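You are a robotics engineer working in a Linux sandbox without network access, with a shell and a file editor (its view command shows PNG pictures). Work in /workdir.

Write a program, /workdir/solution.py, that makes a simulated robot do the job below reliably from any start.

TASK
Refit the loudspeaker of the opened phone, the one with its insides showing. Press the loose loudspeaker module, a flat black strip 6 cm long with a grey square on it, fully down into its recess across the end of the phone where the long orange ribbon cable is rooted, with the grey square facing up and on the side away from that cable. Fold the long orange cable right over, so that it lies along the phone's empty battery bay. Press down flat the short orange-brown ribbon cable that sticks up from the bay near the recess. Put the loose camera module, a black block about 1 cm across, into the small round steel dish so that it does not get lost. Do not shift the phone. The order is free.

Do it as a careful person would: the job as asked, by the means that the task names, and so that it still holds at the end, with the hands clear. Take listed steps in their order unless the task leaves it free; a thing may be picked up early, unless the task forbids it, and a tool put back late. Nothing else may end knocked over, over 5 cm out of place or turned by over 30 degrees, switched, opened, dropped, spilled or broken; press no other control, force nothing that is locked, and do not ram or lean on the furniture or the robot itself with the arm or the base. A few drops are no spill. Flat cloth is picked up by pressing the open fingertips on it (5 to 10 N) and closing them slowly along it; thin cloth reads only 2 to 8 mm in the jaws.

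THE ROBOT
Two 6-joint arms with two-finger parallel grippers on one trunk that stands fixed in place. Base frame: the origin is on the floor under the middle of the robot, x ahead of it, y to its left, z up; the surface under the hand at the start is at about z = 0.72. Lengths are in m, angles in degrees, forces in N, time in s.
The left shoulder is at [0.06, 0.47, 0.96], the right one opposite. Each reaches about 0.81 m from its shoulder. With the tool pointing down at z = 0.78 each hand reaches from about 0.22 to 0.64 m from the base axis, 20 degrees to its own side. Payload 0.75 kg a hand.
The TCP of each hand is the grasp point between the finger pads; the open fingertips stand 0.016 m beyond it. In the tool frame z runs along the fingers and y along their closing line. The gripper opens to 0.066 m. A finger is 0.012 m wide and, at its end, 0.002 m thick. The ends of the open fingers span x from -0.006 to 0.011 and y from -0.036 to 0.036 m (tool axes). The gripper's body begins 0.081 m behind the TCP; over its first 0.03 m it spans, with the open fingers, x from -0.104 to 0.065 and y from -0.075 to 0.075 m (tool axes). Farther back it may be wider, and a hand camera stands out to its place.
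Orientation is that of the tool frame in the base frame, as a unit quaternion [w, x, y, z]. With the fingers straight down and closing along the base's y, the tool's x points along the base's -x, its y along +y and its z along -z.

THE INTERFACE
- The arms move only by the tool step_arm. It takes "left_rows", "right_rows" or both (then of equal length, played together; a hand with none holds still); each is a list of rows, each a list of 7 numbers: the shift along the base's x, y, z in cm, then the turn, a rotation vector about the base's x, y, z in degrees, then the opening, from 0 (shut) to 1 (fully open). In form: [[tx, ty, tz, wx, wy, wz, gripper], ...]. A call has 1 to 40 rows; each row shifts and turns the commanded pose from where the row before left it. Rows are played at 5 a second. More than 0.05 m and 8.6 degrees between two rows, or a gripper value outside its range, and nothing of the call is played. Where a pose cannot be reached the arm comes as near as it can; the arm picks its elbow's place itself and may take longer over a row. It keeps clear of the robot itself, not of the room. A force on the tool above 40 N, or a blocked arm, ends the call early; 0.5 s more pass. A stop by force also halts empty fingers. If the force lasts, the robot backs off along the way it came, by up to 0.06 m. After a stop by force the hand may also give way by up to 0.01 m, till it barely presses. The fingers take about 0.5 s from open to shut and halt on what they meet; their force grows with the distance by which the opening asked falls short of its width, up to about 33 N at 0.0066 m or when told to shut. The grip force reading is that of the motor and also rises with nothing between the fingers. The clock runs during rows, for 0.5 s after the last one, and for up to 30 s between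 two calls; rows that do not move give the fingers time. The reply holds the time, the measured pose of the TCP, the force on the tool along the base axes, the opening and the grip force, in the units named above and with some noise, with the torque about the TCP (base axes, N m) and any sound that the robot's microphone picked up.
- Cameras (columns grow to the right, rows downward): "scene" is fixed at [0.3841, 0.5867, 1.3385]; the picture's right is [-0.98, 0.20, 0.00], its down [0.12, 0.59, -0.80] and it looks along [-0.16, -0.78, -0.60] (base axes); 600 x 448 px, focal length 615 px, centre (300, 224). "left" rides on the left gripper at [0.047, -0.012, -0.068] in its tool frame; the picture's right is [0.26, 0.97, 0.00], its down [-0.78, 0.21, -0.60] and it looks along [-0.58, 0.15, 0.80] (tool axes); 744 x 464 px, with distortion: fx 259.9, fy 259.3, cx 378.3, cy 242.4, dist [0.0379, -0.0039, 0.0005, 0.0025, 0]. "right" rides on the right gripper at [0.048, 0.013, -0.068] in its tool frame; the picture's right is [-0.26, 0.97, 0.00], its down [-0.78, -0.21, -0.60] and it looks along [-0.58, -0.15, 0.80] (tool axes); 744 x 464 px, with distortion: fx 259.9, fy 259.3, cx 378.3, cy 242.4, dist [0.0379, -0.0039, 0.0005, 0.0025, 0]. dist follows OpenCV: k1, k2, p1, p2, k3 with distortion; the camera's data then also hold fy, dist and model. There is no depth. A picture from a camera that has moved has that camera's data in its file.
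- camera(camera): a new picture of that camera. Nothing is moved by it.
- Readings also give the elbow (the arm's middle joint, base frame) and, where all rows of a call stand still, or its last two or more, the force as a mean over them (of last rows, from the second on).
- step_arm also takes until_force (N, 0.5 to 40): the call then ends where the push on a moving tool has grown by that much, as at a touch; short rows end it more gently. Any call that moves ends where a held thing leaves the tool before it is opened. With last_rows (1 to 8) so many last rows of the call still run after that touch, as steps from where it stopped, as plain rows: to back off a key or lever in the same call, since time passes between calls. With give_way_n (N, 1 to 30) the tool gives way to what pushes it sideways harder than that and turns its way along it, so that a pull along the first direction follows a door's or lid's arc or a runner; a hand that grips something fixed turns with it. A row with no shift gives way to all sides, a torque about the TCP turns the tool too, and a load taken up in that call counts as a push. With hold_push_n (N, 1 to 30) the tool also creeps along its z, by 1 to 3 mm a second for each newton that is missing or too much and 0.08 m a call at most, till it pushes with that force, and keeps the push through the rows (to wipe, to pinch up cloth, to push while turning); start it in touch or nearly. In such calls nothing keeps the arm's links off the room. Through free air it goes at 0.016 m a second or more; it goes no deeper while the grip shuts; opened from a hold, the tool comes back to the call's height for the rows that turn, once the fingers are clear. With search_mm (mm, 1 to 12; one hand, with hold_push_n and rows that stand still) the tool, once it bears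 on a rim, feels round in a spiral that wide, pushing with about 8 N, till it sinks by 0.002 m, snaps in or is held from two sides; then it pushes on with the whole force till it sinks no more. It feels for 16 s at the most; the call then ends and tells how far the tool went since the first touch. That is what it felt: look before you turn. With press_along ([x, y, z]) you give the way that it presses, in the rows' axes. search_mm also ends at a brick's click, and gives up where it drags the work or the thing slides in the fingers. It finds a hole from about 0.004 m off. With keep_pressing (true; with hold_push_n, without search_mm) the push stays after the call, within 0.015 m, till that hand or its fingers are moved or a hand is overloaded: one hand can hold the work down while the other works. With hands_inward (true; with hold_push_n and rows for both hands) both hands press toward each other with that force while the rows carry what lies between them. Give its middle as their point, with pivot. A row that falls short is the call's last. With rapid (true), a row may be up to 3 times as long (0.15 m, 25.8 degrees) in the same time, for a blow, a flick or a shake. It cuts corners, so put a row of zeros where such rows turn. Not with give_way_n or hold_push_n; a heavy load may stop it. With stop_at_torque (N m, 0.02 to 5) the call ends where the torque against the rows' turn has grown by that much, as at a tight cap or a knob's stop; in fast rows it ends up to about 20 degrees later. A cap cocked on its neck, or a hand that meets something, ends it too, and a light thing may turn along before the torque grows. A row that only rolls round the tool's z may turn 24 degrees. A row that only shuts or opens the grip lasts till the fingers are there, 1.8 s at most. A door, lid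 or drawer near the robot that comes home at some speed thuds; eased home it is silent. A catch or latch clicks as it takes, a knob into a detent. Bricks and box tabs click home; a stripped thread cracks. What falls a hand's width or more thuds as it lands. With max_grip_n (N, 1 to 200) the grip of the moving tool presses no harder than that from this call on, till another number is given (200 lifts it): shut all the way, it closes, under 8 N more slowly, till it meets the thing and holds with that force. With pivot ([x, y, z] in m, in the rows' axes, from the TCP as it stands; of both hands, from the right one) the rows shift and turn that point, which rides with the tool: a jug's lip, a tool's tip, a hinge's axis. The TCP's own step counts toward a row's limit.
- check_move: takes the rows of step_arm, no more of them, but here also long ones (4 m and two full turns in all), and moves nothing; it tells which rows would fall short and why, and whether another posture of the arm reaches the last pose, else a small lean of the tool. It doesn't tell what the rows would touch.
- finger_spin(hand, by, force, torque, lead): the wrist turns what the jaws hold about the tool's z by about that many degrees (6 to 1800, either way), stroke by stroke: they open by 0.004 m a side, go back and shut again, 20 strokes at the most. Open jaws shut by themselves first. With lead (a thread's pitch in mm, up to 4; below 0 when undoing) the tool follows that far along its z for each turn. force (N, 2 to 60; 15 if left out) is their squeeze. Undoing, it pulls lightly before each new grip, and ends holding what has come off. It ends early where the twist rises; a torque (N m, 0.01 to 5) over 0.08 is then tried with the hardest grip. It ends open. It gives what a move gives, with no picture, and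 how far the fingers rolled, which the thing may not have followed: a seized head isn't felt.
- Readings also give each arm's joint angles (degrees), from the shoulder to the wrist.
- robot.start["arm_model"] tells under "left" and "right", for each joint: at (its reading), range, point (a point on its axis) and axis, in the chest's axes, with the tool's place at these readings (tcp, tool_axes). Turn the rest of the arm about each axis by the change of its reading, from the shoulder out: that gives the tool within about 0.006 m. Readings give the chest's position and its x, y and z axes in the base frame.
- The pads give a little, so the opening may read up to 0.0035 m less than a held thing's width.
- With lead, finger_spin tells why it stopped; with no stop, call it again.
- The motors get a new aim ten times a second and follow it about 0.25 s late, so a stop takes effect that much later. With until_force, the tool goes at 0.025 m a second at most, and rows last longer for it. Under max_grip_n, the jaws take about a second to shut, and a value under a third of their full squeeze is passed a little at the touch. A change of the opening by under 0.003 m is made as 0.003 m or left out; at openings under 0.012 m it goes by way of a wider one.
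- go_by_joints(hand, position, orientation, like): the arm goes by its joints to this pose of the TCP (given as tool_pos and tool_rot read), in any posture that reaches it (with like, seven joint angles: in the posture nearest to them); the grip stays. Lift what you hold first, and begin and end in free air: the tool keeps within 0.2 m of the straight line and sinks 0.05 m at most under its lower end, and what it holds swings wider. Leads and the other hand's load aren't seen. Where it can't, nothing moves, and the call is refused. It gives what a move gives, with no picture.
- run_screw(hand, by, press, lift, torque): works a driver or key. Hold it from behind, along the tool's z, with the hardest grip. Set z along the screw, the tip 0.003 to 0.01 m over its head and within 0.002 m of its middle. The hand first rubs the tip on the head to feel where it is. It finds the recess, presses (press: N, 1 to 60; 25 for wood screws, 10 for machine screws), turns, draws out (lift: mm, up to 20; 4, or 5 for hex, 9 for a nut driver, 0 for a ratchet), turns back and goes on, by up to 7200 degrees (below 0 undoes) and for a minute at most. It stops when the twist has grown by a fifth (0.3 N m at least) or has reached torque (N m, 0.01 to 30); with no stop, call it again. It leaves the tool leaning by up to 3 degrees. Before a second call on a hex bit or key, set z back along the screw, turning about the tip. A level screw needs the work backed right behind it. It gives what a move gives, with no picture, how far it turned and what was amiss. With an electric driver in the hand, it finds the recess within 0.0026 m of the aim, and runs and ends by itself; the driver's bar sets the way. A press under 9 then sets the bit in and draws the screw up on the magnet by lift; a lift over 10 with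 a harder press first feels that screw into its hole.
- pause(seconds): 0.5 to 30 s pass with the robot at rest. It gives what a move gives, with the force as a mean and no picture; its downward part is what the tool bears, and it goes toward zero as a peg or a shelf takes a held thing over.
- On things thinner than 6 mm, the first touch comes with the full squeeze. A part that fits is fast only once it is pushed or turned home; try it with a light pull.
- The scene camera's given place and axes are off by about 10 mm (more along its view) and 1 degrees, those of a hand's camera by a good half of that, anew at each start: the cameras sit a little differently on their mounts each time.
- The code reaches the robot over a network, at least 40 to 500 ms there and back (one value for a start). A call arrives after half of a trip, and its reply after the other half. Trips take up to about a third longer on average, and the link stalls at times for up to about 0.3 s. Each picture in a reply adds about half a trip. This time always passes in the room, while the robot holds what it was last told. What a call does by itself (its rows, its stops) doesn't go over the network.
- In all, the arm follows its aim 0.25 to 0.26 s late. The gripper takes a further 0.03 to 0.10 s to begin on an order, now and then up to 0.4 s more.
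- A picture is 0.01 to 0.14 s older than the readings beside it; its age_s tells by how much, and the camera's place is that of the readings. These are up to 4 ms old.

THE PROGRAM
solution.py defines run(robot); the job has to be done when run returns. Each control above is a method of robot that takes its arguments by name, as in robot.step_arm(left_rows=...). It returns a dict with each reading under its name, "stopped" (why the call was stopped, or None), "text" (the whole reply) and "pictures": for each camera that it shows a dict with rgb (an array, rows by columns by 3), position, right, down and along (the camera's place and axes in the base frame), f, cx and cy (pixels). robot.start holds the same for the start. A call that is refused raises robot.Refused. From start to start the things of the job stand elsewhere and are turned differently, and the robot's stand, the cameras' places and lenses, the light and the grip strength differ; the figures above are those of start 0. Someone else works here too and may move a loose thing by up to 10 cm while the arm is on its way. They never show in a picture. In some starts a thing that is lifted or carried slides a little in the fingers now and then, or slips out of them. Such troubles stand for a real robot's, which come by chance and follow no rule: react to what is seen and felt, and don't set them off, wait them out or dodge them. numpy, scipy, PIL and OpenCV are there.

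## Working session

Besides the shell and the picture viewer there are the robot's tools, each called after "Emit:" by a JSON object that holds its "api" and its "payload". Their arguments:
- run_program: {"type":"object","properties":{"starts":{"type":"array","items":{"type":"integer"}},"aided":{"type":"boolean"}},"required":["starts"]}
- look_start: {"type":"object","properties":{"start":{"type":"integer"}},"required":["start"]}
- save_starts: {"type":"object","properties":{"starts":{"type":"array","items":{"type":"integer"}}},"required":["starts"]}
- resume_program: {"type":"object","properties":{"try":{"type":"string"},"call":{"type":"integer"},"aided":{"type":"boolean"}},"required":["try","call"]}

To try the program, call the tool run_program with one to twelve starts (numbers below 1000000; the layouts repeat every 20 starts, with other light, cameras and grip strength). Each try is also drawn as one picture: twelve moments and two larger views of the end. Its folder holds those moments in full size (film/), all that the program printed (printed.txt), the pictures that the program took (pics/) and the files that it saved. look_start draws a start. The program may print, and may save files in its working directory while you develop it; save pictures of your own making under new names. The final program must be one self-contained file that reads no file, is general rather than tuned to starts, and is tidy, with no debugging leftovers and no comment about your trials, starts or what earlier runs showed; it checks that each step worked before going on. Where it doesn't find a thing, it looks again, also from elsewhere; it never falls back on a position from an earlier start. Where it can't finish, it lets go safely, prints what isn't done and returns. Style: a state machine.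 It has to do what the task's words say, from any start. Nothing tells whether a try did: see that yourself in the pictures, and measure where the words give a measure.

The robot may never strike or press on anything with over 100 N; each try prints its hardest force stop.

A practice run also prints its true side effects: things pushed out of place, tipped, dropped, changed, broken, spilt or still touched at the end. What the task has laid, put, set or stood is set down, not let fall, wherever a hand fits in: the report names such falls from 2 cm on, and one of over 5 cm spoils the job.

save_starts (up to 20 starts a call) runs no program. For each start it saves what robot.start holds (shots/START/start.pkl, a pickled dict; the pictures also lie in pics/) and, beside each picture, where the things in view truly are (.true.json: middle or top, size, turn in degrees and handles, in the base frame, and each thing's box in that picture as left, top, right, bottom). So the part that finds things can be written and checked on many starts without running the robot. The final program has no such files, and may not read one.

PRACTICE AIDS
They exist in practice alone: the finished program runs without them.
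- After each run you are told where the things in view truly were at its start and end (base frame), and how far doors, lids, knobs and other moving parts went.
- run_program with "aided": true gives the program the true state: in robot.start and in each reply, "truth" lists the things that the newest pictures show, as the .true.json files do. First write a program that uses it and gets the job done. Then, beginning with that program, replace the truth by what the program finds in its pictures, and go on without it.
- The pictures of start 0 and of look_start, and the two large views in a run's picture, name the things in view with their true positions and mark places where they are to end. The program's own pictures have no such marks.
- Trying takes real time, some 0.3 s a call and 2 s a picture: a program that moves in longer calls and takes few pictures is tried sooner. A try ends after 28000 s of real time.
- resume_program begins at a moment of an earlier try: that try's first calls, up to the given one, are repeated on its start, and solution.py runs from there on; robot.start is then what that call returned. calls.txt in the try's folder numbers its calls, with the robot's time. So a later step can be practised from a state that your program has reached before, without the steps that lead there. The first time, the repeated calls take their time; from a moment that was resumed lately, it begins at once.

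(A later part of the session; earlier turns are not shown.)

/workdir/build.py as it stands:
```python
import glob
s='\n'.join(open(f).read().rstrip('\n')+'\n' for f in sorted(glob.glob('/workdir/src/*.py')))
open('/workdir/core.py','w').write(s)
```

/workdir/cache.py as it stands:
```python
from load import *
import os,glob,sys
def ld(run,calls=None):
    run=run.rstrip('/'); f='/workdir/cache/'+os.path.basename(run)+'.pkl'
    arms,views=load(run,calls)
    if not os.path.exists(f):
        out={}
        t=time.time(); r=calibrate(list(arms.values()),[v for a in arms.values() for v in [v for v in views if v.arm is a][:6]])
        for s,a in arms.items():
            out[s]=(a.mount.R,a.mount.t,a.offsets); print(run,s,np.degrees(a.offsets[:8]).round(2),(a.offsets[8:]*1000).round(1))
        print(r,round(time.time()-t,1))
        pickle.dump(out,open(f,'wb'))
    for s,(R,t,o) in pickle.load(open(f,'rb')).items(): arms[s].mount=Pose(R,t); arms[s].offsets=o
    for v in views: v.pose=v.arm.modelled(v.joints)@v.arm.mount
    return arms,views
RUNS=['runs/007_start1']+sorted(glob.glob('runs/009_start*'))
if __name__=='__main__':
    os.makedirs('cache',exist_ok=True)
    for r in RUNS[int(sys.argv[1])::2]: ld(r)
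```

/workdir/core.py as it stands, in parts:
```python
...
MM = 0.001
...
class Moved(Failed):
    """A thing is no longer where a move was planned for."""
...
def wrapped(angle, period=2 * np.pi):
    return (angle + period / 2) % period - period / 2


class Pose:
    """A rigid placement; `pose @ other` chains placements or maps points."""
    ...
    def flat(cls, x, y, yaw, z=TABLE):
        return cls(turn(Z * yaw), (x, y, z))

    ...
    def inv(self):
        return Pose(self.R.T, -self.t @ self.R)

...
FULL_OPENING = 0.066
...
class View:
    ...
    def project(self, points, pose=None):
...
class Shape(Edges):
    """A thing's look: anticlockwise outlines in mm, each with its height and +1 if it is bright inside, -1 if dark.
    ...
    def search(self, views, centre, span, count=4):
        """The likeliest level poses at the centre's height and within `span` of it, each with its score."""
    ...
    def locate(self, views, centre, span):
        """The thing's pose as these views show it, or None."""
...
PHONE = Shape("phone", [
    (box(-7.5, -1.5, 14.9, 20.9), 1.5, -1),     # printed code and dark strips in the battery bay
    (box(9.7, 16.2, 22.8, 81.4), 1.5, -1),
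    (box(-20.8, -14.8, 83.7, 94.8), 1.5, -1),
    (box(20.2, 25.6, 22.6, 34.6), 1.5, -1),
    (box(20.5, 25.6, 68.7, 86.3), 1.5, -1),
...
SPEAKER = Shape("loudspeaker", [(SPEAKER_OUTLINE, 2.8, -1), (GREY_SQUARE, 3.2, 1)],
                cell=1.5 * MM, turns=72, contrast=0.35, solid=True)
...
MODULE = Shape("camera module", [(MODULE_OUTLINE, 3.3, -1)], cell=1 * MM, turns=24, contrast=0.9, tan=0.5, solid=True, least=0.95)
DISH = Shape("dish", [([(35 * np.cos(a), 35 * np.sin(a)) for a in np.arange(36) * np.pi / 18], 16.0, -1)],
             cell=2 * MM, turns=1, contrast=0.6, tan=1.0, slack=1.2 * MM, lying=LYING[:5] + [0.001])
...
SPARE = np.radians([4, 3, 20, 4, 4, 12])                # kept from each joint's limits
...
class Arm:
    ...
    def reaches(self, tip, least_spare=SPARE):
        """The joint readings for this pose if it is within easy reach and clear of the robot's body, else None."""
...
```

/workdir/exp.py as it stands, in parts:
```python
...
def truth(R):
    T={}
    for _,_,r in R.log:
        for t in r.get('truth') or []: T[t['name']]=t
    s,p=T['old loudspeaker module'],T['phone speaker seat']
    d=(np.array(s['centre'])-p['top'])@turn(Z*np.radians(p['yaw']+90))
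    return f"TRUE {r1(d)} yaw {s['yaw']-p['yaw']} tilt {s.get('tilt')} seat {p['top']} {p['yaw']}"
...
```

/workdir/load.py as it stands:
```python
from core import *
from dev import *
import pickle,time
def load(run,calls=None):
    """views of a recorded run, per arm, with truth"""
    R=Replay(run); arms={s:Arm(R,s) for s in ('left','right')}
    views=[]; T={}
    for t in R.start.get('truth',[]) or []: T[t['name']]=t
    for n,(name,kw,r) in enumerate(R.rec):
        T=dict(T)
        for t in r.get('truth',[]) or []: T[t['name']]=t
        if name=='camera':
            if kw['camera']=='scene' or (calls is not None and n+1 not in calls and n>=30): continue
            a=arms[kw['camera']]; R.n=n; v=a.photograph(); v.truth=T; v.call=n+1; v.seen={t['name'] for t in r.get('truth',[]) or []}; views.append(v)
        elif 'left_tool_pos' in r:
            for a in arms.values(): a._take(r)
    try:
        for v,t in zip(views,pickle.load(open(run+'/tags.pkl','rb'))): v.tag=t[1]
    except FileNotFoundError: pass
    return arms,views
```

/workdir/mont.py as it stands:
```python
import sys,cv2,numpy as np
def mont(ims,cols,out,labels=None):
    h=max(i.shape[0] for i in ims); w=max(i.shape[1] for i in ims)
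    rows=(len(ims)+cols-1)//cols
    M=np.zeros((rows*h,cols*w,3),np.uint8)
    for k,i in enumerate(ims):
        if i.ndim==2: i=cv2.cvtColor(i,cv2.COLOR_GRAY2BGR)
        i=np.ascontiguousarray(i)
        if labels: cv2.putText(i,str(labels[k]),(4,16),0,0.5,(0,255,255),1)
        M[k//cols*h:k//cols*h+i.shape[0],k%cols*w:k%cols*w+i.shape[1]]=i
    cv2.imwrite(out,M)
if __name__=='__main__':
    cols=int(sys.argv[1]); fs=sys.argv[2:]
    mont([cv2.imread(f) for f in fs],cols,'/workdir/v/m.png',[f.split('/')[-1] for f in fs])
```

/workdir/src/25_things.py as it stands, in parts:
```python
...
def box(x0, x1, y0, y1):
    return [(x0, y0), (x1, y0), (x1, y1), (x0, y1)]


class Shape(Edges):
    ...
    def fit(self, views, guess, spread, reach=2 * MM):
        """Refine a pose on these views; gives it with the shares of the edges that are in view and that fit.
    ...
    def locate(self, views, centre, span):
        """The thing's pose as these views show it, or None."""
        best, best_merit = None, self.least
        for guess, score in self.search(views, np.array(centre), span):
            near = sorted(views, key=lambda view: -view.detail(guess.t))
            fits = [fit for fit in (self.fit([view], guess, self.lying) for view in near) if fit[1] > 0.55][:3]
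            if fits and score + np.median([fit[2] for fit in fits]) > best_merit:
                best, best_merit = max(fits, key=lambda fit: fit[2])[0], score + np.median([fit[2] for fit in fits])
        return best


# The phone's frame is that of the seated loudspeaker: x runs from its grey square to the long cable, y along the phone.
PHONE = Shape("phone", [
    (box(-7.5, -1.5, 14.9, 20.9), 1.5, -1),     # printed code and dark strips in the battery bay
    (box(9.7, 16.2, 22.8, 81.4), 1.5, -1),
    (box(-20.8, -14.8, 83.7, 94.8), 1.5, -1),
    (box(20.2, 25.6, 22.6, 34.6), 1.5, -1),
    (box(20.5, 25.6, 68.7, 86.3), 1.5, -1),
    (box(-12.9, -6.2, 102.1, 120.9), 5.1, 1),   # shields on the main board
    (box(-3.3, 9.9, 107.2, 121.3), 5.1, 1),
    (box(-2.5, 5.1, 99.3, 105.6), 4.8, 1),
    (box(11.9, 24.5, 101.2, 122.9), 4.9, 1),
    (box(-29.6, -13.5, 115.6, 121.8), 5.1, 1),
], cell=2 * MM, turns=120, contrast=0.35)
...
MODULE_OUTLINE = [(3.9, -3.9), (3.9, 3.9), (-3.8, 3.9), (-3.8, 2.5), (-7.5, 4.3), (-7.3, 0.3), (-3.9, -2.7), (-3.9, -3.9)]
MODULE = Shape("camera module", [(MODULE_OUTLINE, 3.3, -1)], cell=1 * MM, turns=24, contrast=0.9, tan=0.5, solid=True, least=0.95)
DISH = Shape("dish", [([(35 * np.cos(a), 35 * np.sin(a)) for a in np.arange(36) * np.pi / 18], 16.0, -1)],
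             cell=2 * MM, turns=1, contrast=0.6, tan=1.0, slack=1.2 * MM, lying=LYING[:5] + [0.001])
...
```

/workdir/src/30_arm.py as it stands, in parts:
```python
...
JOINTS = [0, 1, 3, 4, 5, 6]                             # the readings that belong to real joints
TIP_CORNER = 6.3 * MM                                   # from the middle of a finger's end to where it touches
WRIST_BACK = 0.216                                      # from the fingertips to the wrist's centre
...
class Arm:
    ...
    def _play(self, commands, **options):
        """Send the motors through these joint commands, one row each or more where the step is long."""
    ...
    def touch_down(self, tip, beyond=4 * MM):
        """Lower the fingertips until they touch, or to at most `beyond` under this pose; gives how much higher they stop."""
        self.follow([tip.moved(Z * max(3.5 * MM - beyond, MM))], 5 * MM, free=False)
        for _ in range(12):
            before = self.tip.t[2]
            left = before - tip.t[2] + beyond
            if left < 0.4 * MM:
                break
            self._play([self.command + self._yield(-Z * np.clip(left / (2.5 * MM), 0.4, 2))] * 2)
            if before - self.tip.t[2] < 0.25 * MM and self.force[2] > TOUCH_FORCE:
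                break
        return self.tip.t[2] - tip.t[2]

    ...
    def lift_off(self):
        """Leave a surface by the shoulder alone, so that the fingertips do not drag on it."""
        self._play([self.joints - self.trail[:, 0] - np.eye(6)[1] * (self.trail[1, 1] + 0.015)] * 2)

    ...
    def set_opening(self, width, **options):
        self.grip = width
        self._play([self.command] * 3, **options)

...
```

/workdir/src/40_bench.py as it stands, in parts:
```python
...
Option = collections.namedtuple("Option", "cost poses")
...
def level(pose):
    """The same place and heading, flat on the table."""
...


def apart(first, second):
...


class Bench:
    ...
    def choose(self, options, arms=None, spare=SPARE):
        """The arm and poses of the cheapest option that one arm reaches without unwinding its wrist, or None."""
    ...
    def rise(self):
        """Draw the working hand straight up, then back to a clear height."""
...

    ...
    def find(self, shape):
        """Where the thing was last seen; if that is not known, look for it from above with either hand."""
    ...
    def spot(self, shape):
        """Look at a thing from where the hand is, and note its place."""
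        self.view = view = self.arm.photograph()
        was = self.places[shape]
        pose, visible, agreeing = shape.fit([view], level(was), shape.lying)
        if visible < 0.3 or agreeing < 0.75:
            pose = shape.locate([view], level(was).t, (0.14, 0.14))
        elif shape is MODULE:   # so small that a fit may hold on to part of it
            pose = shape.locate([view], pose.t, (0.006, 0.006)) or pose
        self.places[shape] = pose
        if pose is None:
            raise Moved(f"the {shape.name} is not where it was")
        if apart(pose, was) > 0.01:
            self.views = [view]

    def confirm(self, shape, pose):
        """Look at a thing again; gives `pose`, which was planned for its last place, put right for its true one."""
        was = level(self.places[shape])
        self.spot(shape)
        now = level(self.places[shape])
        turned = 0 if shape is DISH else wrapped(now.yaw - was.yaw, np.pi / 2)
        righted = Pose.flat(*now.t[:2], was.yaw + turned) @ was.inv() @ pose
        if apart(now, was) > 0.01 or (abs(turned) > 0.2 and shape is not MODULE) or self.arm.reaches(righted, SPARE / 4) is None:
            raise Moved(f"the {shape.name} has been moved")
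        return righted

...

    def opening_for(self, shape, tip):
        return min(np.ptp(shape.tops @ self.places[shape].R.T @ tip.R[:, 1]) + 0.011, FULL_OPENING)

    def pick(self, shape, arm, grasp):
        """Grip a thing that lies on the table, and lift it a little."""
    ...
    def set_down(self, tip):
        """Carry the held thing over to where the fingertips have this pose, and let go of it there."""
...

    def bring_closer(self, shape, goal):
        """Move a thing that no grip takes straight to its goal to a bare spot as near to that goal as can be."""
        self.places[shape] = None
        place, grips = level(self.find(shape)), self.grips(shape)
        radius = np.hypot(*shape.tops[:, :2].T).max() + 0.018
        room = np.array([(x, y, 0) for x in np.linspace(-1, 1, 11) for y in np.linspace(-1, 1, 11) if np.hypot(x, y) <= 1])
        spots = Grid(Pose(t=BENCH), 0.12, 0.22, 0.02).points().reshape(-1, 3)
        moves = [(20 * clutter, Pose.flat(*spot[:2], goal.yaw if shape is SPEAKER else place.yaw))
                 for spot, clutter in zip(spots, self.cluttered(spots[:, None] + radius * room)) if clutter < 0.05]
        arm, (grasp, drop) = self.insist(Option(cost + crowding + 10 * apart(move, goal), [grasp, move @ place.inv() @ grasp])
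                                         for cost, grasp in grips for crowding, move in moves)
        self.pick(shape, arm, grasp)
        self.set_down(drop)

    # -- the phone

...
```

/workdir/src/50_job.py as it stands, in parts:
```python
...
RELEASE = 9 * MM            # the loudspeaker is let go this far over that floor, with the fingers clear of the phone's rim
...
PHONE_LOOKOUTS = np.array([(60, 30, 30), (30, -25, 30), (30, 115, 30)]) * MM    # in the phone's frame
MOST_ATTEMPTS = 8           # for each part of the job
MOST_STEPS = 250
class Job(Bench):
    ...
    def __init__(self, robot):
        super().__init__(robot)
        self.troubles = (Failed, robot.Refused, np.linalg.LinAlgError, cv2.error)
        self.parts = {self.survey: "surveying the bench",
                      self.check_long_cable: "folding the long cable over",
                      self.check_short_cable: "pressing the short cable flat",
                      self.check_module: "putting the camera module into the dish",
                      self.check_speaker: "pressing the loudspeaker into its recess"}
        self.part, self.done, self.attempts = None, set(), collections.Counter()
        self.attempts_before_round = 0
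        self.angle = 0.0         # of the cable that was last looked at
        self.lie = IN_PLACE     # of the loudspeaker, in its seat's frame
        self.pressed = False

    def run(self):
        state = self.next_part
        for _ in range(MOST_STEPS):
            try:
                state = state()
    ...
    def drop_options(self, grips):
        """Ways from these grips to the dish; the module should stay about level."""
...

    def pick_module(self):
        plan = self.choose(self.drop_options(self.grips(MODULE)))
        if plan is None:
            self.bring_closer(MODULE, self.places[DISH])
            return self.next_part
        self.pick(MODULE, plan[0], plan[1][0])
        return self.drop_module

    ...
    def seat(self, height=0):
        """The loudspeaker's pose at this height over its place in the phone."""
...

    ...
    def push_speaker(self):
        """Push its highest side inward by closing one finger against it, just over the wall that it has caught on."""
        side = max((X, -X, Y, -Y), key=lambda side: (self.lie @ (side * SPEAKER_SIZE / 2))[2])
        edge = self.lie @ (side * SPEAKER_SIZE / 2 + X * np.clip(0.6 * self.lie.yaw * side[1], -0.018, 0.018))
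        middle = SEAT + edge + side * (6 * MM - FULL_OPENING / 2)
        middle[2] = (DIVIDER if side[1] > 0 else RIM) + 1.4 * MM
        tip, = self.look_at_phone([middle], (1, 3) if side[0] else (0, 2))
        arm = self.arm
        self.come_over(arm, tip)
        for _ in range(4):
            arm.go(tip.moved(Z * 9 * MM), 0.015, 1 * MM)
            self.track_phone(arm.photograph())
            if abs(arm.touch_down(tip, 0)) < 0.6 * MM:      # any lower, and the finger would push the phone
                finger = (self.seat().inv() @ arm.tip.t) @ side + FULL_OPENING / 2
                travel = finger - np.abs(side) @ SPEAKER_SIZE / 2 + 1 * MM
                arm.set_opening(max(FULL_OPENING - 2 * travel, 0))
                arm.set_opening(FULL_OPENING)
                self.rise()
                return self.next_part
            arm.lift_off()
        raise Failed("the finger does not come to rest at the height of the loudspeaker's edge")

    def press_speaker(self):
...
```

```bash
cd /workdir; python3 - <<'E'
p='src/30_arm.py'; s=open(p).read()
s=s.replace('''            if left < 0.4 * MM:
                break
''','''            if left < 0.4 * MM:
                self._play([self.command - SHOULDER * 0.7 * self.trail[1, 1]] * 2)     # or the hand would go on sinking
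                break
''')
s=s.replace("np.eye(6)[1] * (self.trail[1, 1] + 0.015)","SHOULDER * (self.trail[1, 1] + 0.015)")
s=s.replace('''TIP_CORNER = ''','''SHOULDER = np.eye(6)[1]                                 # the joint that lowers the arm
TIP_CORNER = ''')
open(p,'w').write(s)
p='src/50_job.py'; s=open(p).read()
s=s.replace('''                arm.set_opening(FULL_OPENING)
                self.rise()
''','''                arm.lift_off()
                self.rise()
''')
s=s.replace('''        plan = self.choose(self.drop_options(self.grips(MODULE)))
''','''        plan = self.plan_move(MODULE, lambda: self.drop_options(self.grips(MODULE)))
''')
s=s.replace('''        self.pressed = False
        self.find(PHONE)
        place = level(self.find(SPEAKER))
        plan = self.choose(Option(cost, [grasp, self.seat(RELEASE) @ place.inv() @ grasp])
                           for cost, grasp in self.grips(SPEAKER, (1, 3), 0.2))
''','''        self.pressed = False
        self.find(PHONE)
        plan = self.plan_move(SPEAKER, lambda: [
            Option(cost, [grasp, self.seat(RELEASE) @ level(self.places[SPEAKER]).inv() @ grasp])
            for cost, grasp in self.grips(SPEAKER, (1, 3), 0.2)])
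''')
open(p,'w').write(s)
p='src/40_bench.py'; s=open(p).read()
s=s.replace('''    def opening_for(''','''    def plan_move(self, shape, options):
        """Choose among the options for moving a thing; if none will do, look over the bench and choose again."""
        plan = self.choose(options())
        if plan is None:
            self.places[shape] = None
            plan = self.choose(options())
        return plan

    def opening_for(''')
s=s.replace('''        self.places[shape] = None
        place, grips = level(self.find(shape)), self.grips(shape)
''','''        place, grips = level(self.find(shape)), self.grips(shape)
''')
s=s.replace('''        self.pick(shape, arm, grasp)
        self.set_down(drop)
''','''        self.pick(shape, arm, grasp)
        self.set_down(drop)
        self.places[shape] = drop @ self.held
''')
open(p,'w').write(s)
E
python3 build.py; sed -n '/== check_module/,/== check_speaker/p' runs/040_start45/log.txt | cut -c1-170 | head -70
```

```text
[91] == check_module t=229
[91] == pick_module t=229
[91]   clutter 0.0
[91]   clutter 0.0
[91]   clutter 0.0
[91]   clutter 0.0
[91]   plan ('right', [(61, 25), (60, 25)])
[95]   locate camera module 1 (array([494.2,  31.2, 720. ]), np.float64(-128.0))
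[95]   spot camera module [494.2  31.2 720. ] -127.7
pick_module: the camera module has been moved
[95] == check_module t=244
[95] == pick_module t=244
[95]   clutter 0.0
[95]   clutter 0.0
[95]   clutter 0.0
[95]   clutter 0.0
[95]   plan ('right', [(-128, -30), (-120, -30)])
[97]   locate camera module 1 (array([494.6,  30.6, 720. ]), np.float64(-139.0))
[97]   spot camera module [494.6  30.6 720. ] -138.8
[99]   locate camera module 1 None
pick_module: the camera module is not where it was
[99] == check_module t=255
[99]   plan ('right', [(60, 10)])
[102]   spot dish [516.1 -62.4 721.4] -0.0
[104]   spot dish [516.2 -62.1 720.6] -0.0
[104]   dark spot 0
[104]   plan ('right', [(-120, -10)])
[107]   spot dish [515.  -64.4 721.2] -0.0
[109]   spot dish [514.8 -64.3 720.3] -0.0
[109]   dark spot 0
[116]   locate camera module 3 (array([494.6,  31. , 720. ]), np.float64(-125.0))
[116] == pick_module t=297
[116]   clutter 0.0
[116]   clutter 0.0
[116]   clutter 0.0
[116]   clutter 0.0
[116]   plan ('right', [(-125, -30), (-120, -30)])
[118]   locate camera module 1 (array([494.4,  30.8, 720. ]), np.float64(-135.0))
[118]   spot camera module [494.4  30.8 720. ] -134.8
[121]   locate camera module 1 (array([495. ,  30.6, 720. ]), np.float64(60.0))
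[121]   spot camera module [495.   30.6 720. ] 59.8
[135]   touch [-0.6 -0.5 -0.1] [-20.7 -20.8  11.2]
   [call 136 truth] mod=(0.502, 0.033, 0.722, -121.0, 0)
   [call 137 truth] mod=(0.501, 0.033, 0.74, -121.0, 0)
[137]   picked 7.0
[137] == drop_module t=337
[137]   plan ('right', [(-120, -30), (-120, -30)])
   [call 138 truth] mod=(0.52, -0.06, 0.751, -120.0, 1)
[139]   spot dish [514.7 -64.7 719.4] -0.0
   [call 140 truth] mod=(0.519, -0.062, 0.744, -120.0, 0)
   [call 141 truth] mod=(0.52, -0.06, 0.73, -121.0, 0)
   [call 142 truth] mod=(0.519, -0.06, 0.726, -120.0, 1)
   [call 143 truth] mod=(0.519, -0.06, 0.726, -120.0, 0)
[144]   released
[144] == check_module t=352
[144]   plan ('right', [(0, 10)])
[146]   spot dish [516.2 -63.  721.4] -0.0
[148]   spot dish [516.5 -63.1 720.7] -0.0
[148]   dark spot 92
[148] == check_speaker t=362
[215] == check_module t=500
[215]   plan ('right', [(60, 10)])
[219]   spot dish [516.  -62.7 721.4] -0.0
[221]   spot dish [515.9 -62.4 720.5] -0.0
[221]   dark spot 84
[221] == check_speaker t=518
```

```bash
cd /workdir; head -8 runs/040_start45/log.txt | cut -c1-150; cat > t47.py <<'E'
from cache import *
from mont import mont
run='runs/'+sys.argv[1]; calls=[int(c) for c in sys.argv[4:]]; c=np.array([float(sys.argv[2]),float(sys.argv[3]),TABLE+0.003])
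arms,views=ld(run,set(calls)); ims=[]
for v in views:
    if v.call in calls:
        p=v.project(c); im=v.rgb.astype(np.uint8)[...,::-1]
        M=np.array([[4,0,200-4*p[0]],[0,4,160-4*p[1]]]); ims.append(cv2.warpAffine(im,M,(400,320),flags=cv2.INTER_CUBIC))
        print(v.call,[(np.round(g.t*1000,1),round(np.degrees(g.yaw)),round(s,2),[round(x,2) for x in MODULE.fit([v],g,LYING)[1:]]) for g,s in MODULE.search([v],c-Z*0.003,(0.02,0.02),2)])
mont(ims,3,'v/m.png',calls)
E
python3 t47.py 040_start45 0.4945 0.031 95 97 99 118 121
```

```text
[0] == survey t=0
   [call 1 truth] spk=(0.437, 0.05, 0.722, -90.0, 0) seat=(0.292, -0.028, 0.722, -92.0, None) root=60.0 short=52.0 mod=(0.498, 0.033, 0.722, -122.0, 0
[29]   locate phone 12 (array([290.4, -27.7, 719.9]), np.float64(-1.0))
[29]   locate loudspeaker 12 (array([434.7,  49.4, 719.9]), np.float64(0.0))
[29]   locate camera module 12 (array([494.8,  31.3, 720. ]), np.float64(-119.0))
[29]   locate dish 12 (array([513.9, -58.5, 722.4]), np.float64(-0.0))
[29] == check_long_cable t=58
[29]   plan ('right', [(179, 5)])
runs/040_start45 left [-0.78 -0.41 -0.16  2.33  1.89 -1.07 -0.26  0.44] [ 3.9  1.6 -1.1  0.1 -0.3 -0.9]
runs/040_start45 right [ 0.22  0.64  0.12 -0.62 -0.7  -1.04  0.19 -0.61] [-3.9 -1.6  0.6 -0.2  0.4  0.4]
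None 16.1
95 [(array([493.5,  31. , 720. ]), -135, np.float64(0.64), [np.float64(1.0), np.float64(0.85)]), (array([498.5,  33. , 720. ]), 15, np.float64(0.37), [np.float64(1.0), np.float64(0.39)])]
97 [(array([493.5,  29. , 720. ]), -120, np.float64(0.56), [np.float64(1.0), np.float64(0.73)]), (array([495.5,  34. , 720. ]), 105, np.float64(0.34), [np.float64(1.0), np.float64(0.32)])]
99 [(array([492.5,  29. , 720. ]), -135, np.float64(0.57), [np.float64(1.0), np.float64(0.49)]), (array([496.5,  33. , 720. ]), 90, np.float64(0.33), [np.float64(1.0), np.float64(0.49)])]
118 [(array([492.5,  29. , 720. ]), -120, np.float64(0.57), [np.float64(1.0), np.float64(0.66)]), (array([496.5,  33. , 720. ]), 75, np.float64(0.38), [np.float64(1.0), np.float64(0.76)])]
121 [(array([491.5,  28. , 720. ]), -135, np.float64(0.59), [np.float64(1.0), np.float64(0.51)]), (array([495.5,  32. , 720. ]), 75, np.float64(0.44), [np.float64(1.0), np.float64(0.61)])]
```

View /workdir/v/m.png

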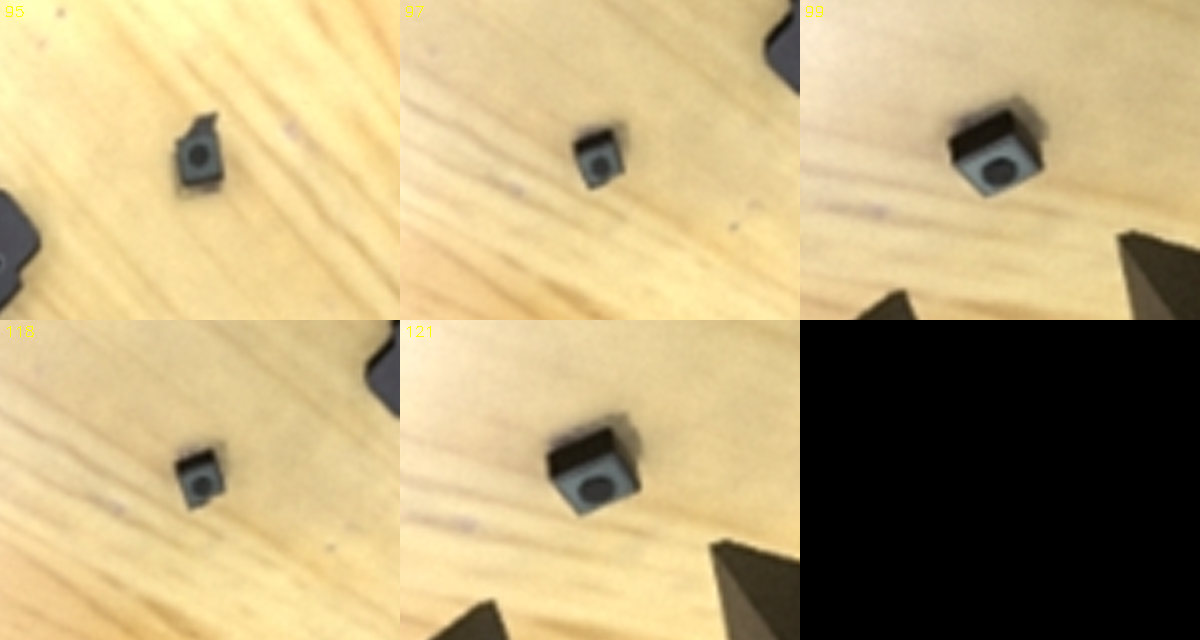

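```bash
cd /workdir; cat > t48.py <<'E'
from cache import *
import re
# gather close views of the module
out=[]
for run in sorted(glob.glob('runs/02[123]_start*')+glob.glob('runs/040_start*')):
    L=open(run+'/log.txt').read()
    ev=[(int(m[1]),m[0]) for m in re.finditer(r'\[(\d+)\]   (locate camera module 1 .*|spot camera module .*)',L)]
    calls=sorted({c for c,_ in ev})
    if not calls: continue
    arms,views=ld(run,set(calls)); ref=MODULE.locate(views[:12],BENCH,BENCH_SPAN)
    for v in views:
        if v.call in calls:
            t=v.truth['front camera module']; t0=views[0].truth.get('front camera module',t)
            v.clear; v.arm=None; T=v.truth; del v.truth
            for k in ('red','yellow','wood','light'): delattr(v,k)
            v.rgb=v.rgb.astype(np.uint8)
            out.append((run[5:],v,ref,t,t0,[e for c,e in ev if c==v.call][-1]))
    print(run,len(out),flush=True)
pickle.dump(out,open('cache/modviews.pkl','wb'))
E
timeout 570 python3 t48.py 2>&1 | grep -v "left \[\|right \[\|^None" | tail -5
```

```text
runs/040_start49 90
runs/040_start52 92
runs/040_start53 96
runs/040_start54 98
runs/040_start55 100
```

```bash
cd /workdir; cat > t49.py <<'E'
from cache import *
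D=pickle.load(open('cache/modviews.pkl','rb'))
r1=lambda a:np.round(np.asarray(a)*1000,1)
def test(S,show=False):
    rows=[]
    for run,v,ref,t,t0,e in D:
        c=np.array(t['centre'])-t0['centre']; c[2]=0
        if np.linalg.norm(c)>0.004: continue
        yaw=np.radians(t['yaw'])
        g=S.search([v],ref.t*(1,1,0)+Z*TABLE,(0.008,0.008),3)
        if not g: print(run,v.call,'none'); continue
        f=[(s,)+S.fit([v],p,LYING) for p,s in g]; s,p,vis,ag=max(f,key=lambda f:f[0]+f[3])
        d=level(ref).inv()@p
        rows.append((s,ag,*r1(d.t[:2]),np.degrees(wrapped(p.yaw-yaw,np.pi/2))))
        if show and (s+ag<1.25 or abs(rows[-1][4])>8): print(run,v.call,np.round(rows[-1],2),round(np.degrees(np.arccos((v.pose.t-p.t)[2]/np.linalg.norm(v.pose.t-p.t)))),round(np.linalg.norm(v.pose.t-p.t),3))
    rows=np.array(rows); print(len(rows),'score',np.percentile(rows[:,0],[0,10,50]).round(2),'agree',np.percentile(rows[:,1],[0,10,50]).round(2),'xy',rows[:,2:4].mean(0).round(1),rows[:,2:4].std(0).round(1),'yaw',rows[:,4].mean().round(1),rows[:,4].std().round(1))
if __name__=='__main__':
    test(MODULE,True)
    for h in (3.3,3.8,4.3):
        for w in (3.7,4.0):
            print(h,w,end=' '); test(Shape('b',[(box(-w,w,-w,w),h,-1)],cell=1*MM,turns=24,contrast=0.9,tan=0.5,solid=True,least=0.95))
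E
python3 t49.py
```

```text
021_start25 94 [ 0.54  0.73  0.2   0.   -9.19] 36 0.22
021_start25 96 [  0.56   0.41   0.6   -1.6  -18.94] 44 0.117
022_start50 81 [ 0.36  0.63 -1.8  -0.6  41.43] 50 0.25
022_start50 85 [  0.38   0.54  -1.3   -0.4  -30.82] 59 0.129
022_start50 105 [ 0.35  0.66 -1.   -0.5  -8.6 ] 50 0.249
022_start50 107 [ 0.31  0.46 -1.3   0.5  11.25] 60 0.13
023_start50 80 [ 0.37  0.56 -1.    0.4   5.2 ] 51 0.25
040_start45 97 [  0.56   0.66   0.7    0.1  -16.76] 40 0.224
040_start45 99 [  0.55   0.44   1.6    0.4  -16.3 ] 50 0.121
040_start45 118 [  0.58   0.68   0.5   -0.1  -12.98] 41 0.225
040_start45 121 [0.55 0.66 0.4  0.5  0.15] 51 0.119
040_start49 86 [  0.61   0.46   0.1    1.3  -12.56] 28 0.132
59 score [0.31 0.46 0.65] agree [0.41 0.62 0.9 ] xy [ 0.1 -0.1] [0.8 0.9] yaw -1.6 8.5
3.3 3.7 59 score [0.37 0.45 0.59] agree [0.25 0.43 0.75] xy [ 0.  -0.1] [0.9 0.8] yaw 1.8 11.7
3.3 4.0 59 score [0.29 0.46 0.61] agree [0.56 0.69 0.81] xy [-0.  -0.1] [0.8 0.8] yaw 0.7 6.4
3.8 3.7 59 score [0.36 0.45 0.6 ] agree [0.29 0.43 0.75] xy [-0.1 -0.2] [1.  0.8] yaw 4.1 13.6
3.8 4.0 59 score [0.27 0.46 0.61] agree [0.41 0.62 0.81] xy [-0.1 -0.1] [0.8 0.8] yaw 0.6 6.3
4.3 3.7 59 score [0.35 0.44 0.6 ] agree [0.21 0.42 0.75] xy [-0.1 -0.2] [1.1 0.9] yaw 3.2 11.9
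4.3 4.0 59 score [0.25 0.46 0.61] agree [0.5  0.58 0.78] xy [-0.2 -0.3] [0.9 0.9] yaw 0.7 6.6
```

```bash
cd /workdir; cat > t50.py <<'E'
from t49 import *
from mont import mont
for h in (2.8,3.3,3.8):
    for w in (4.0,4.15,4.3):
        print(h,w,end=' '); test(Shape('b',[(box(-w,w,-w,w),h,-1)],cell=1*MM,turns=24,contrast=0.9,tan=0.5,solid=True,least=0.95))
ims=[];lab=[]
for run,v,ref,t,t0,e in D:
    if (run,v.call) in {('021_start25',96),('022_start50',81),('022_start50',85),('022_start50',107),('040_start49',86)} or (len(ims)<12 and v.pose.t[2]<0.84 and v.call%3==0):
        p=v.project(ref.t+Z*0.002); M=np.array([[5,0,150-5*p[0]],[0,5,120-5*p[1]]]); ims.append(cv2.warpAffine(v.rgb[...,::-1].copy(),M,(300,240),flags=cv2.INTER_CUBIC)); lab.append(f'{run} {v.call}')
mont(ims,4,'v/m.png',lab)
E
python3 t50.py
```

```text
2.8 4.0 59 score [0.37 0.48 0.61] agree [0.47 0.69 0.81] xy [-0. -0.] [0.8 0.8] yaw 0.9 8.4
2.8 4.15 59 score [0.38 0.5  0.63] agree [0.38 0.68 0.81] xy [-0.1 -0. ] [0.7 0.8] yaw -0.4 6.6
2.8 4.3 59 score [0.39 0.5  0.64] agree [0.39 0.53 0.75] xy [-0.2 -0. ] [0.7 0.9] yaw 1.1 6.9
3.3 4.0 59 score [0.29 0.46 0.61] agree [0.56 0.69 0.81] xy [-0.  -0.1] [0.8 0.8] yaw 0.7 6.4
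3.3 4.15 59 score [0.38 0.49 0.64] agree [0.56 0.65 0.78] xy [-0.2 -0.1] [0.7 0.9] yaw -0.4 3.5
3.3 4.3 59 score [0.39 0.49 0.64] agree [0.36 0.47 0.72] xy [-0.2 -0.1] [0.8 0.9] yaw 1.6 7.0
3.8 4.0 59 score [0.27 0.46 0.61] agree [0.41 0.62 0.81] xy [-0.1 -0.1] [0.8 0.8] yaw 0.6 6.3
3.8 4.15 59 score [0.37 0.48 0.64] agree [0.47 0.53 0.75] xy [-0.2 -0.2] [0.9 0.9] yaw 0.2 4.4
3.8 4.3 59 score [0.23 0.46 0.64] agree [0.31 0.42 0.69] xy [-0.3 -0.2] [0.8 0.9] yaw 1.0 4.7
```

View /workdir/v/m.png

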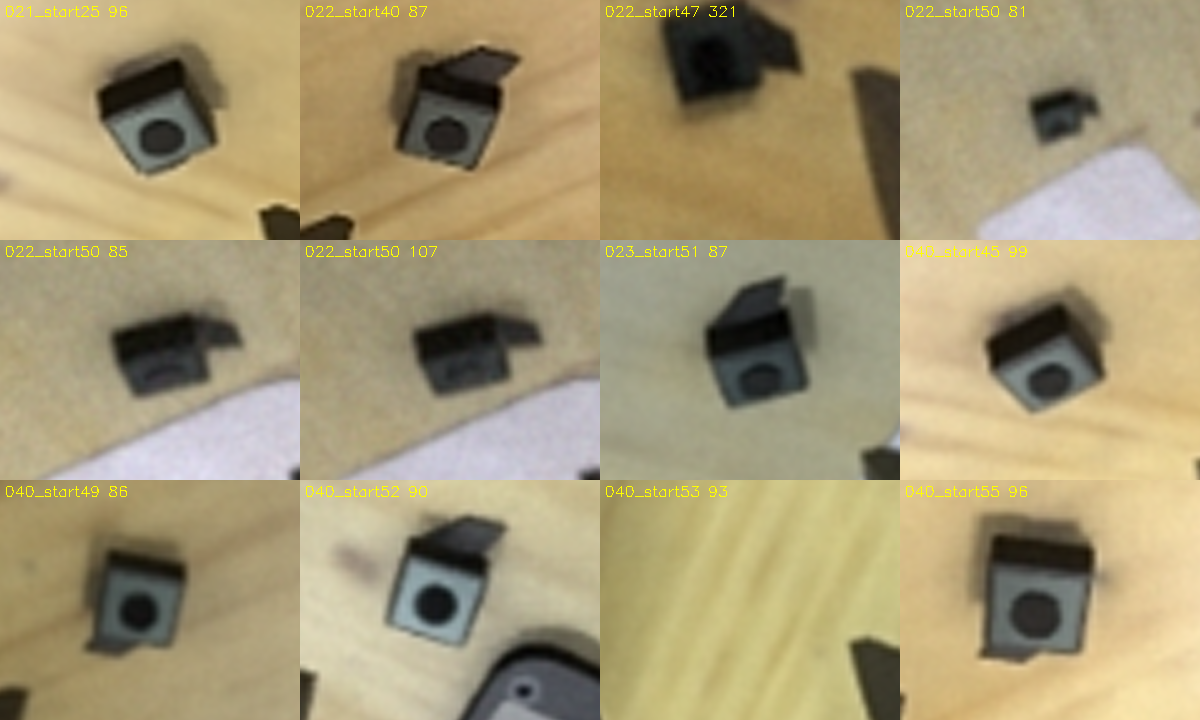

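```bash
cd /workdir; python3 - <<'E'
p='src/25_things.py'; s=open(p).read()
s=s.replace('''                best, best_merit = max(fits, key=lambda fit: fit[2])[0], score + np.median([fit[2] for fit in fits])
        return best
''','''                best, best_merit = max(fits, key=lambda fit: fit[2])[0], score + np.median([fit[2] for fit in fits])
        return best

    def find_again(self, view, was):
        """The thing's pose if it still lies about where it was, else None."""
        pose, visible, agreeing = self.fit([view], was, self.lying)
        return pose if visible > 0.3 and agreeing > 0.75 else None


class Module(Shape):
    """A square block with a flat tail, which the block hides in slanting views."""

    def find_again(self, view, was):
        pose = BLOCK.locate([view], was.t, (0.01, 0.01))
        return pose and Pose.flat(*pose.t[:2], was.yaw + wrapped(pose.yaw - was.yaw, np.pi / 2))
''')
s=s.replace('''MODULE = Shape("camera module", [(MODULE_OUTLINE, 3.3, -1)], cell=1 * MM, turns=24, contrast=0.9, tan=0.5, solid=True, least=0.95)
''','''MODULE = Module("camera module", [(MODULE_OUTLINE, 3.3, -1)],
                cell=1 * MM, turns=24, contrast=0.9, tan=0.5, solid=True, least=0.95)
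BLOCK = Shape("block", [(box(-4.15, 4.15, -4.15, 4.15), 3.3, -1)],
              cell=1 * MM, turns=24, contrast=0.9, tan=0.5, solid=True, least=0.85)
''')
open(p,'w').write(s)
p='src/40_bench.py'; s=open(p).read()
s=s.replace('''        was = self.places[shape]
        pose, visible, agreeing = shape.fit([view], level(was), shape.lying)
        if visible < 0.3 or agreeing < 0.75:
            pose = shape.locate([view], level(was).t, (0.14, 0.14))
        elif shape is MODULE:   # so small that a fit may hold on to part of it
            pose = shape.locate([view], pose.t, (0.006, 0.006)) or pose
        self.places[shape] = pose
''','''        was = level(self.places[shape])
        self.places[shape] = pose = shape.find_again(view, was) or shape.locate([view], was.t, (0.14, 0.14))
''')
s=s.replace('''wrapped(now.yaw - was.yaw, np.pi / 2)
''','''wrapped(now.yaw - was.yaw)
''')
s=s.replace("(abs(turned) > 0.2 and shape is not MODULE)","abs(turned) > 0.25")
open(p,'w').write(s)
p='src/50_job.py'; s=open(p).read()
s=s.replace("MOST_ATTEMPTS = 8           #","MOST_ATTEMPTS = 12          #")
open(p,'w').write(s)
E
python3 build.py; cat > t51.py <<'E'
from t49 import *
for run,v,ref,t,t0,e in D:
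    c=np.array(t['centre'])-t0['centre']; c[2]=0
    p=MODULE.find_again(v,level(ref))
    moved=np.linalg.norm(c)>0.004
    if moved:
        was=level(ref).moved(c); was=Pose.flat(*was.t[:2],np.radians(t['yaw'])); q=MODULE.find_again(v,was); w=MODULE.locate([v],level(ref).t,(0.14,0.14))
        print(run,v.call,'moved',r1(c[:2]),'stale',p and r1(p.t),'new',q and r1((q.t-was.t)[:2]),'wide',w and r1((w.t-was.t)[:2]))
    elif p is None or abs(wrapped(p.yaw-ref.yaw))>0.15: print(run,v.call,p and np.degrees(wrapped(p.yaw-ref.yaw)).round())
E
python3 t51.py
```

```text
021_start25 92 -24.0
021_start25 94 -11.0
021_start25 96 -18.0
021_start25 116 moved [ 21. -94.] stale None new None wide None
021_start25 279 moved [ 21. -94.] stale None new None wide None
021_start33 115 moved [ 89. -14.] stale None new None wide None
021_start33 182 moved [ 89. -14.] stale None new None wide None
021_start36 105 moved [ 90. -18.] stale None new None wide None
021_start36 181 moved [ 90. -18.] stale None new None wide None
021_start38 92 moved [27. 84.] stale None new None wide None
021_start38 98 moved [27. 84.] stale None new None wide None
021_start38 103 moved [27. 84.] stale None new [-0.6 -1.4] wide [-0.4 -1.3]
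021_start38 113 moved [27. 84.] stale None new [-0.3 -1. ] wide [-0.3 -0.7]
021_start38 115 moved [27. 84.] stale None new [-0.7 -1.1] wide [-0.6 -0.8]
021_start38 132 moved [27. 83.] stale None new None wide None
021_start38 137 moved [27. 83.] stale None new [-0.8 -1.4] wide [-0.5 -1.3]
021_start38 147 moved [27. 83.] stale None new [-0.5 -1. ] wide [-0.3 -0.7]
021_start38 152 moved [27. 83.] stale None new [-1.1 -1.1] wide [-1.  -0.9]
021_start38 176 moved [95. 25.] stale None new None wide None
021_start38 254 moved [95. 25.] stale None new None wide None
022_start42 86 moved [ 58. -58.] stale None new [ 1.  -0.6] wide [ 0.6 -0.6]
022_start42 89 moved [ 58. -58.] stale None new [ 0.6 -0.6] wide [ 0.8 -0.7]
022_start42 92 moved [ 58. -58.] stale None new [ 0.2 -0.1] wide [ 0.6 -0.2]
022_start46 138 moved [-25.  46.] stale None new [-1.5  1.6] wide [-0.1  1.2]
022_start46 140 moved [-25.  46.] stale None new None wide [-0.5  1.2]
022_start47 236 moved [3. 3.] stale [418.1  29.1 720. ] new [-0.1 -0.3] wide [-0.1  0.1]
022_start47 239 moved [3. 3.] stale [418.3  29.8 720. ] new [0.  0.5] wide [-0.   0.7]
022_start47 281 moved [4. 5.] stale [419.5  31.4 720. ] new [0.3 0. ] wide [0.1 0.3]
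022_start47 284 moved [4. 5.] stale [419.7  31.5 720. ] new [0.5 0.2] wide [0.4 0.4]
022_start47 318 moved [5. 5.] stale [420.5  31.1 720. ] new [ 0.3 -0.2] wide [0.2 0.1]
022_start47 321 moved [5. 5.] stale [420.4  31.1 720. ] new [ 0.2 -0.3] wide [0.1 0. ]
022_start50 81 -28.0
022_start50 107 -27.0
022_start50 179 moved [   0. -116.] stale None new [-1.   0.2] wide [-0.6  0.2]
022_start50 182 moved [   0. -116.] stale None new [-1.4 -0.1] wide [-1.  -0.1]
023_start42 97 moved [69.  8.] stale None new None wide None
023_start42 120 moved [69.  8.] stale None new [0.4 0.6] wide [0.  0.6]
023_start42 122 moved [69.  8.] stale None new [0.9 1.2] wide [-0.4  2.7]
023_start50 80 31.0
023_start50 82 moved [ 50. -24.] stale None new [-1.3  0.9] wide [-1.4  0.5]
023_start50 93 moved [ 50. -24.] stale None new [-0.7 -0.7] wide [-0.5 -0.7]
023_start50 96 moved [ 50. -24.] stale None new [-0.1 -0.5] wide [ 0.3 -0.5]
023_start50 142 moved [-21. -95.] stale None new [-0.6 -0.4] wide [-0.2 -0.4]
023_start50 147 moved [-21. -95.] stale None new [-0.6 -0.5] wide [-0.3 -0.5]
040_start45 99 -11.0
040_start45 121 -9.0
040_start49 84 15.0
040_start52 87 40.0
040_start53 93 moved [53. 58.] stale None new [ 0.3 -1. ] wide [-0.3 -0.9]
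040_start53 96 moved [53. 58.] stale None new [ 0.5 -0.5] wide [ 0.4 -0.3]
040_start53 99 moved [53. 58.] stale None new [ 0.8 -1. ] wide [ 0.8 -0.8]
```

```bash
cd /workdir; python3 - <<'E'
p='src/40_bench.py'; s=open(p).read()
old=s[s.index("        turned = 0 if shape is DISH"):s.index("        return righted")]
new='''        turned = 0 if shape is DISH else wrapped(now.yaw - was.yaw, np.pi / 2 if shape is MODULE else 2 * np.pi)
        righted = Pose.flat(*now.t[:2], was.yaw + turned) @ was.inv() @ pose
        if apart(now, was) > 0.01 or (abs(turned) > 0.2 and shape is not MODULE):
            raise Moved(f"the {shape.name} has been moved")
        if self.arm.reaches(righted, SPARE / 4) is None:
            raise Moved(f"the {shape.name} needs another approach")
'''
s=s.replace(old,new)
open(p,'w').write(s)
E
python3 build.py
```

```text
(no output)
```

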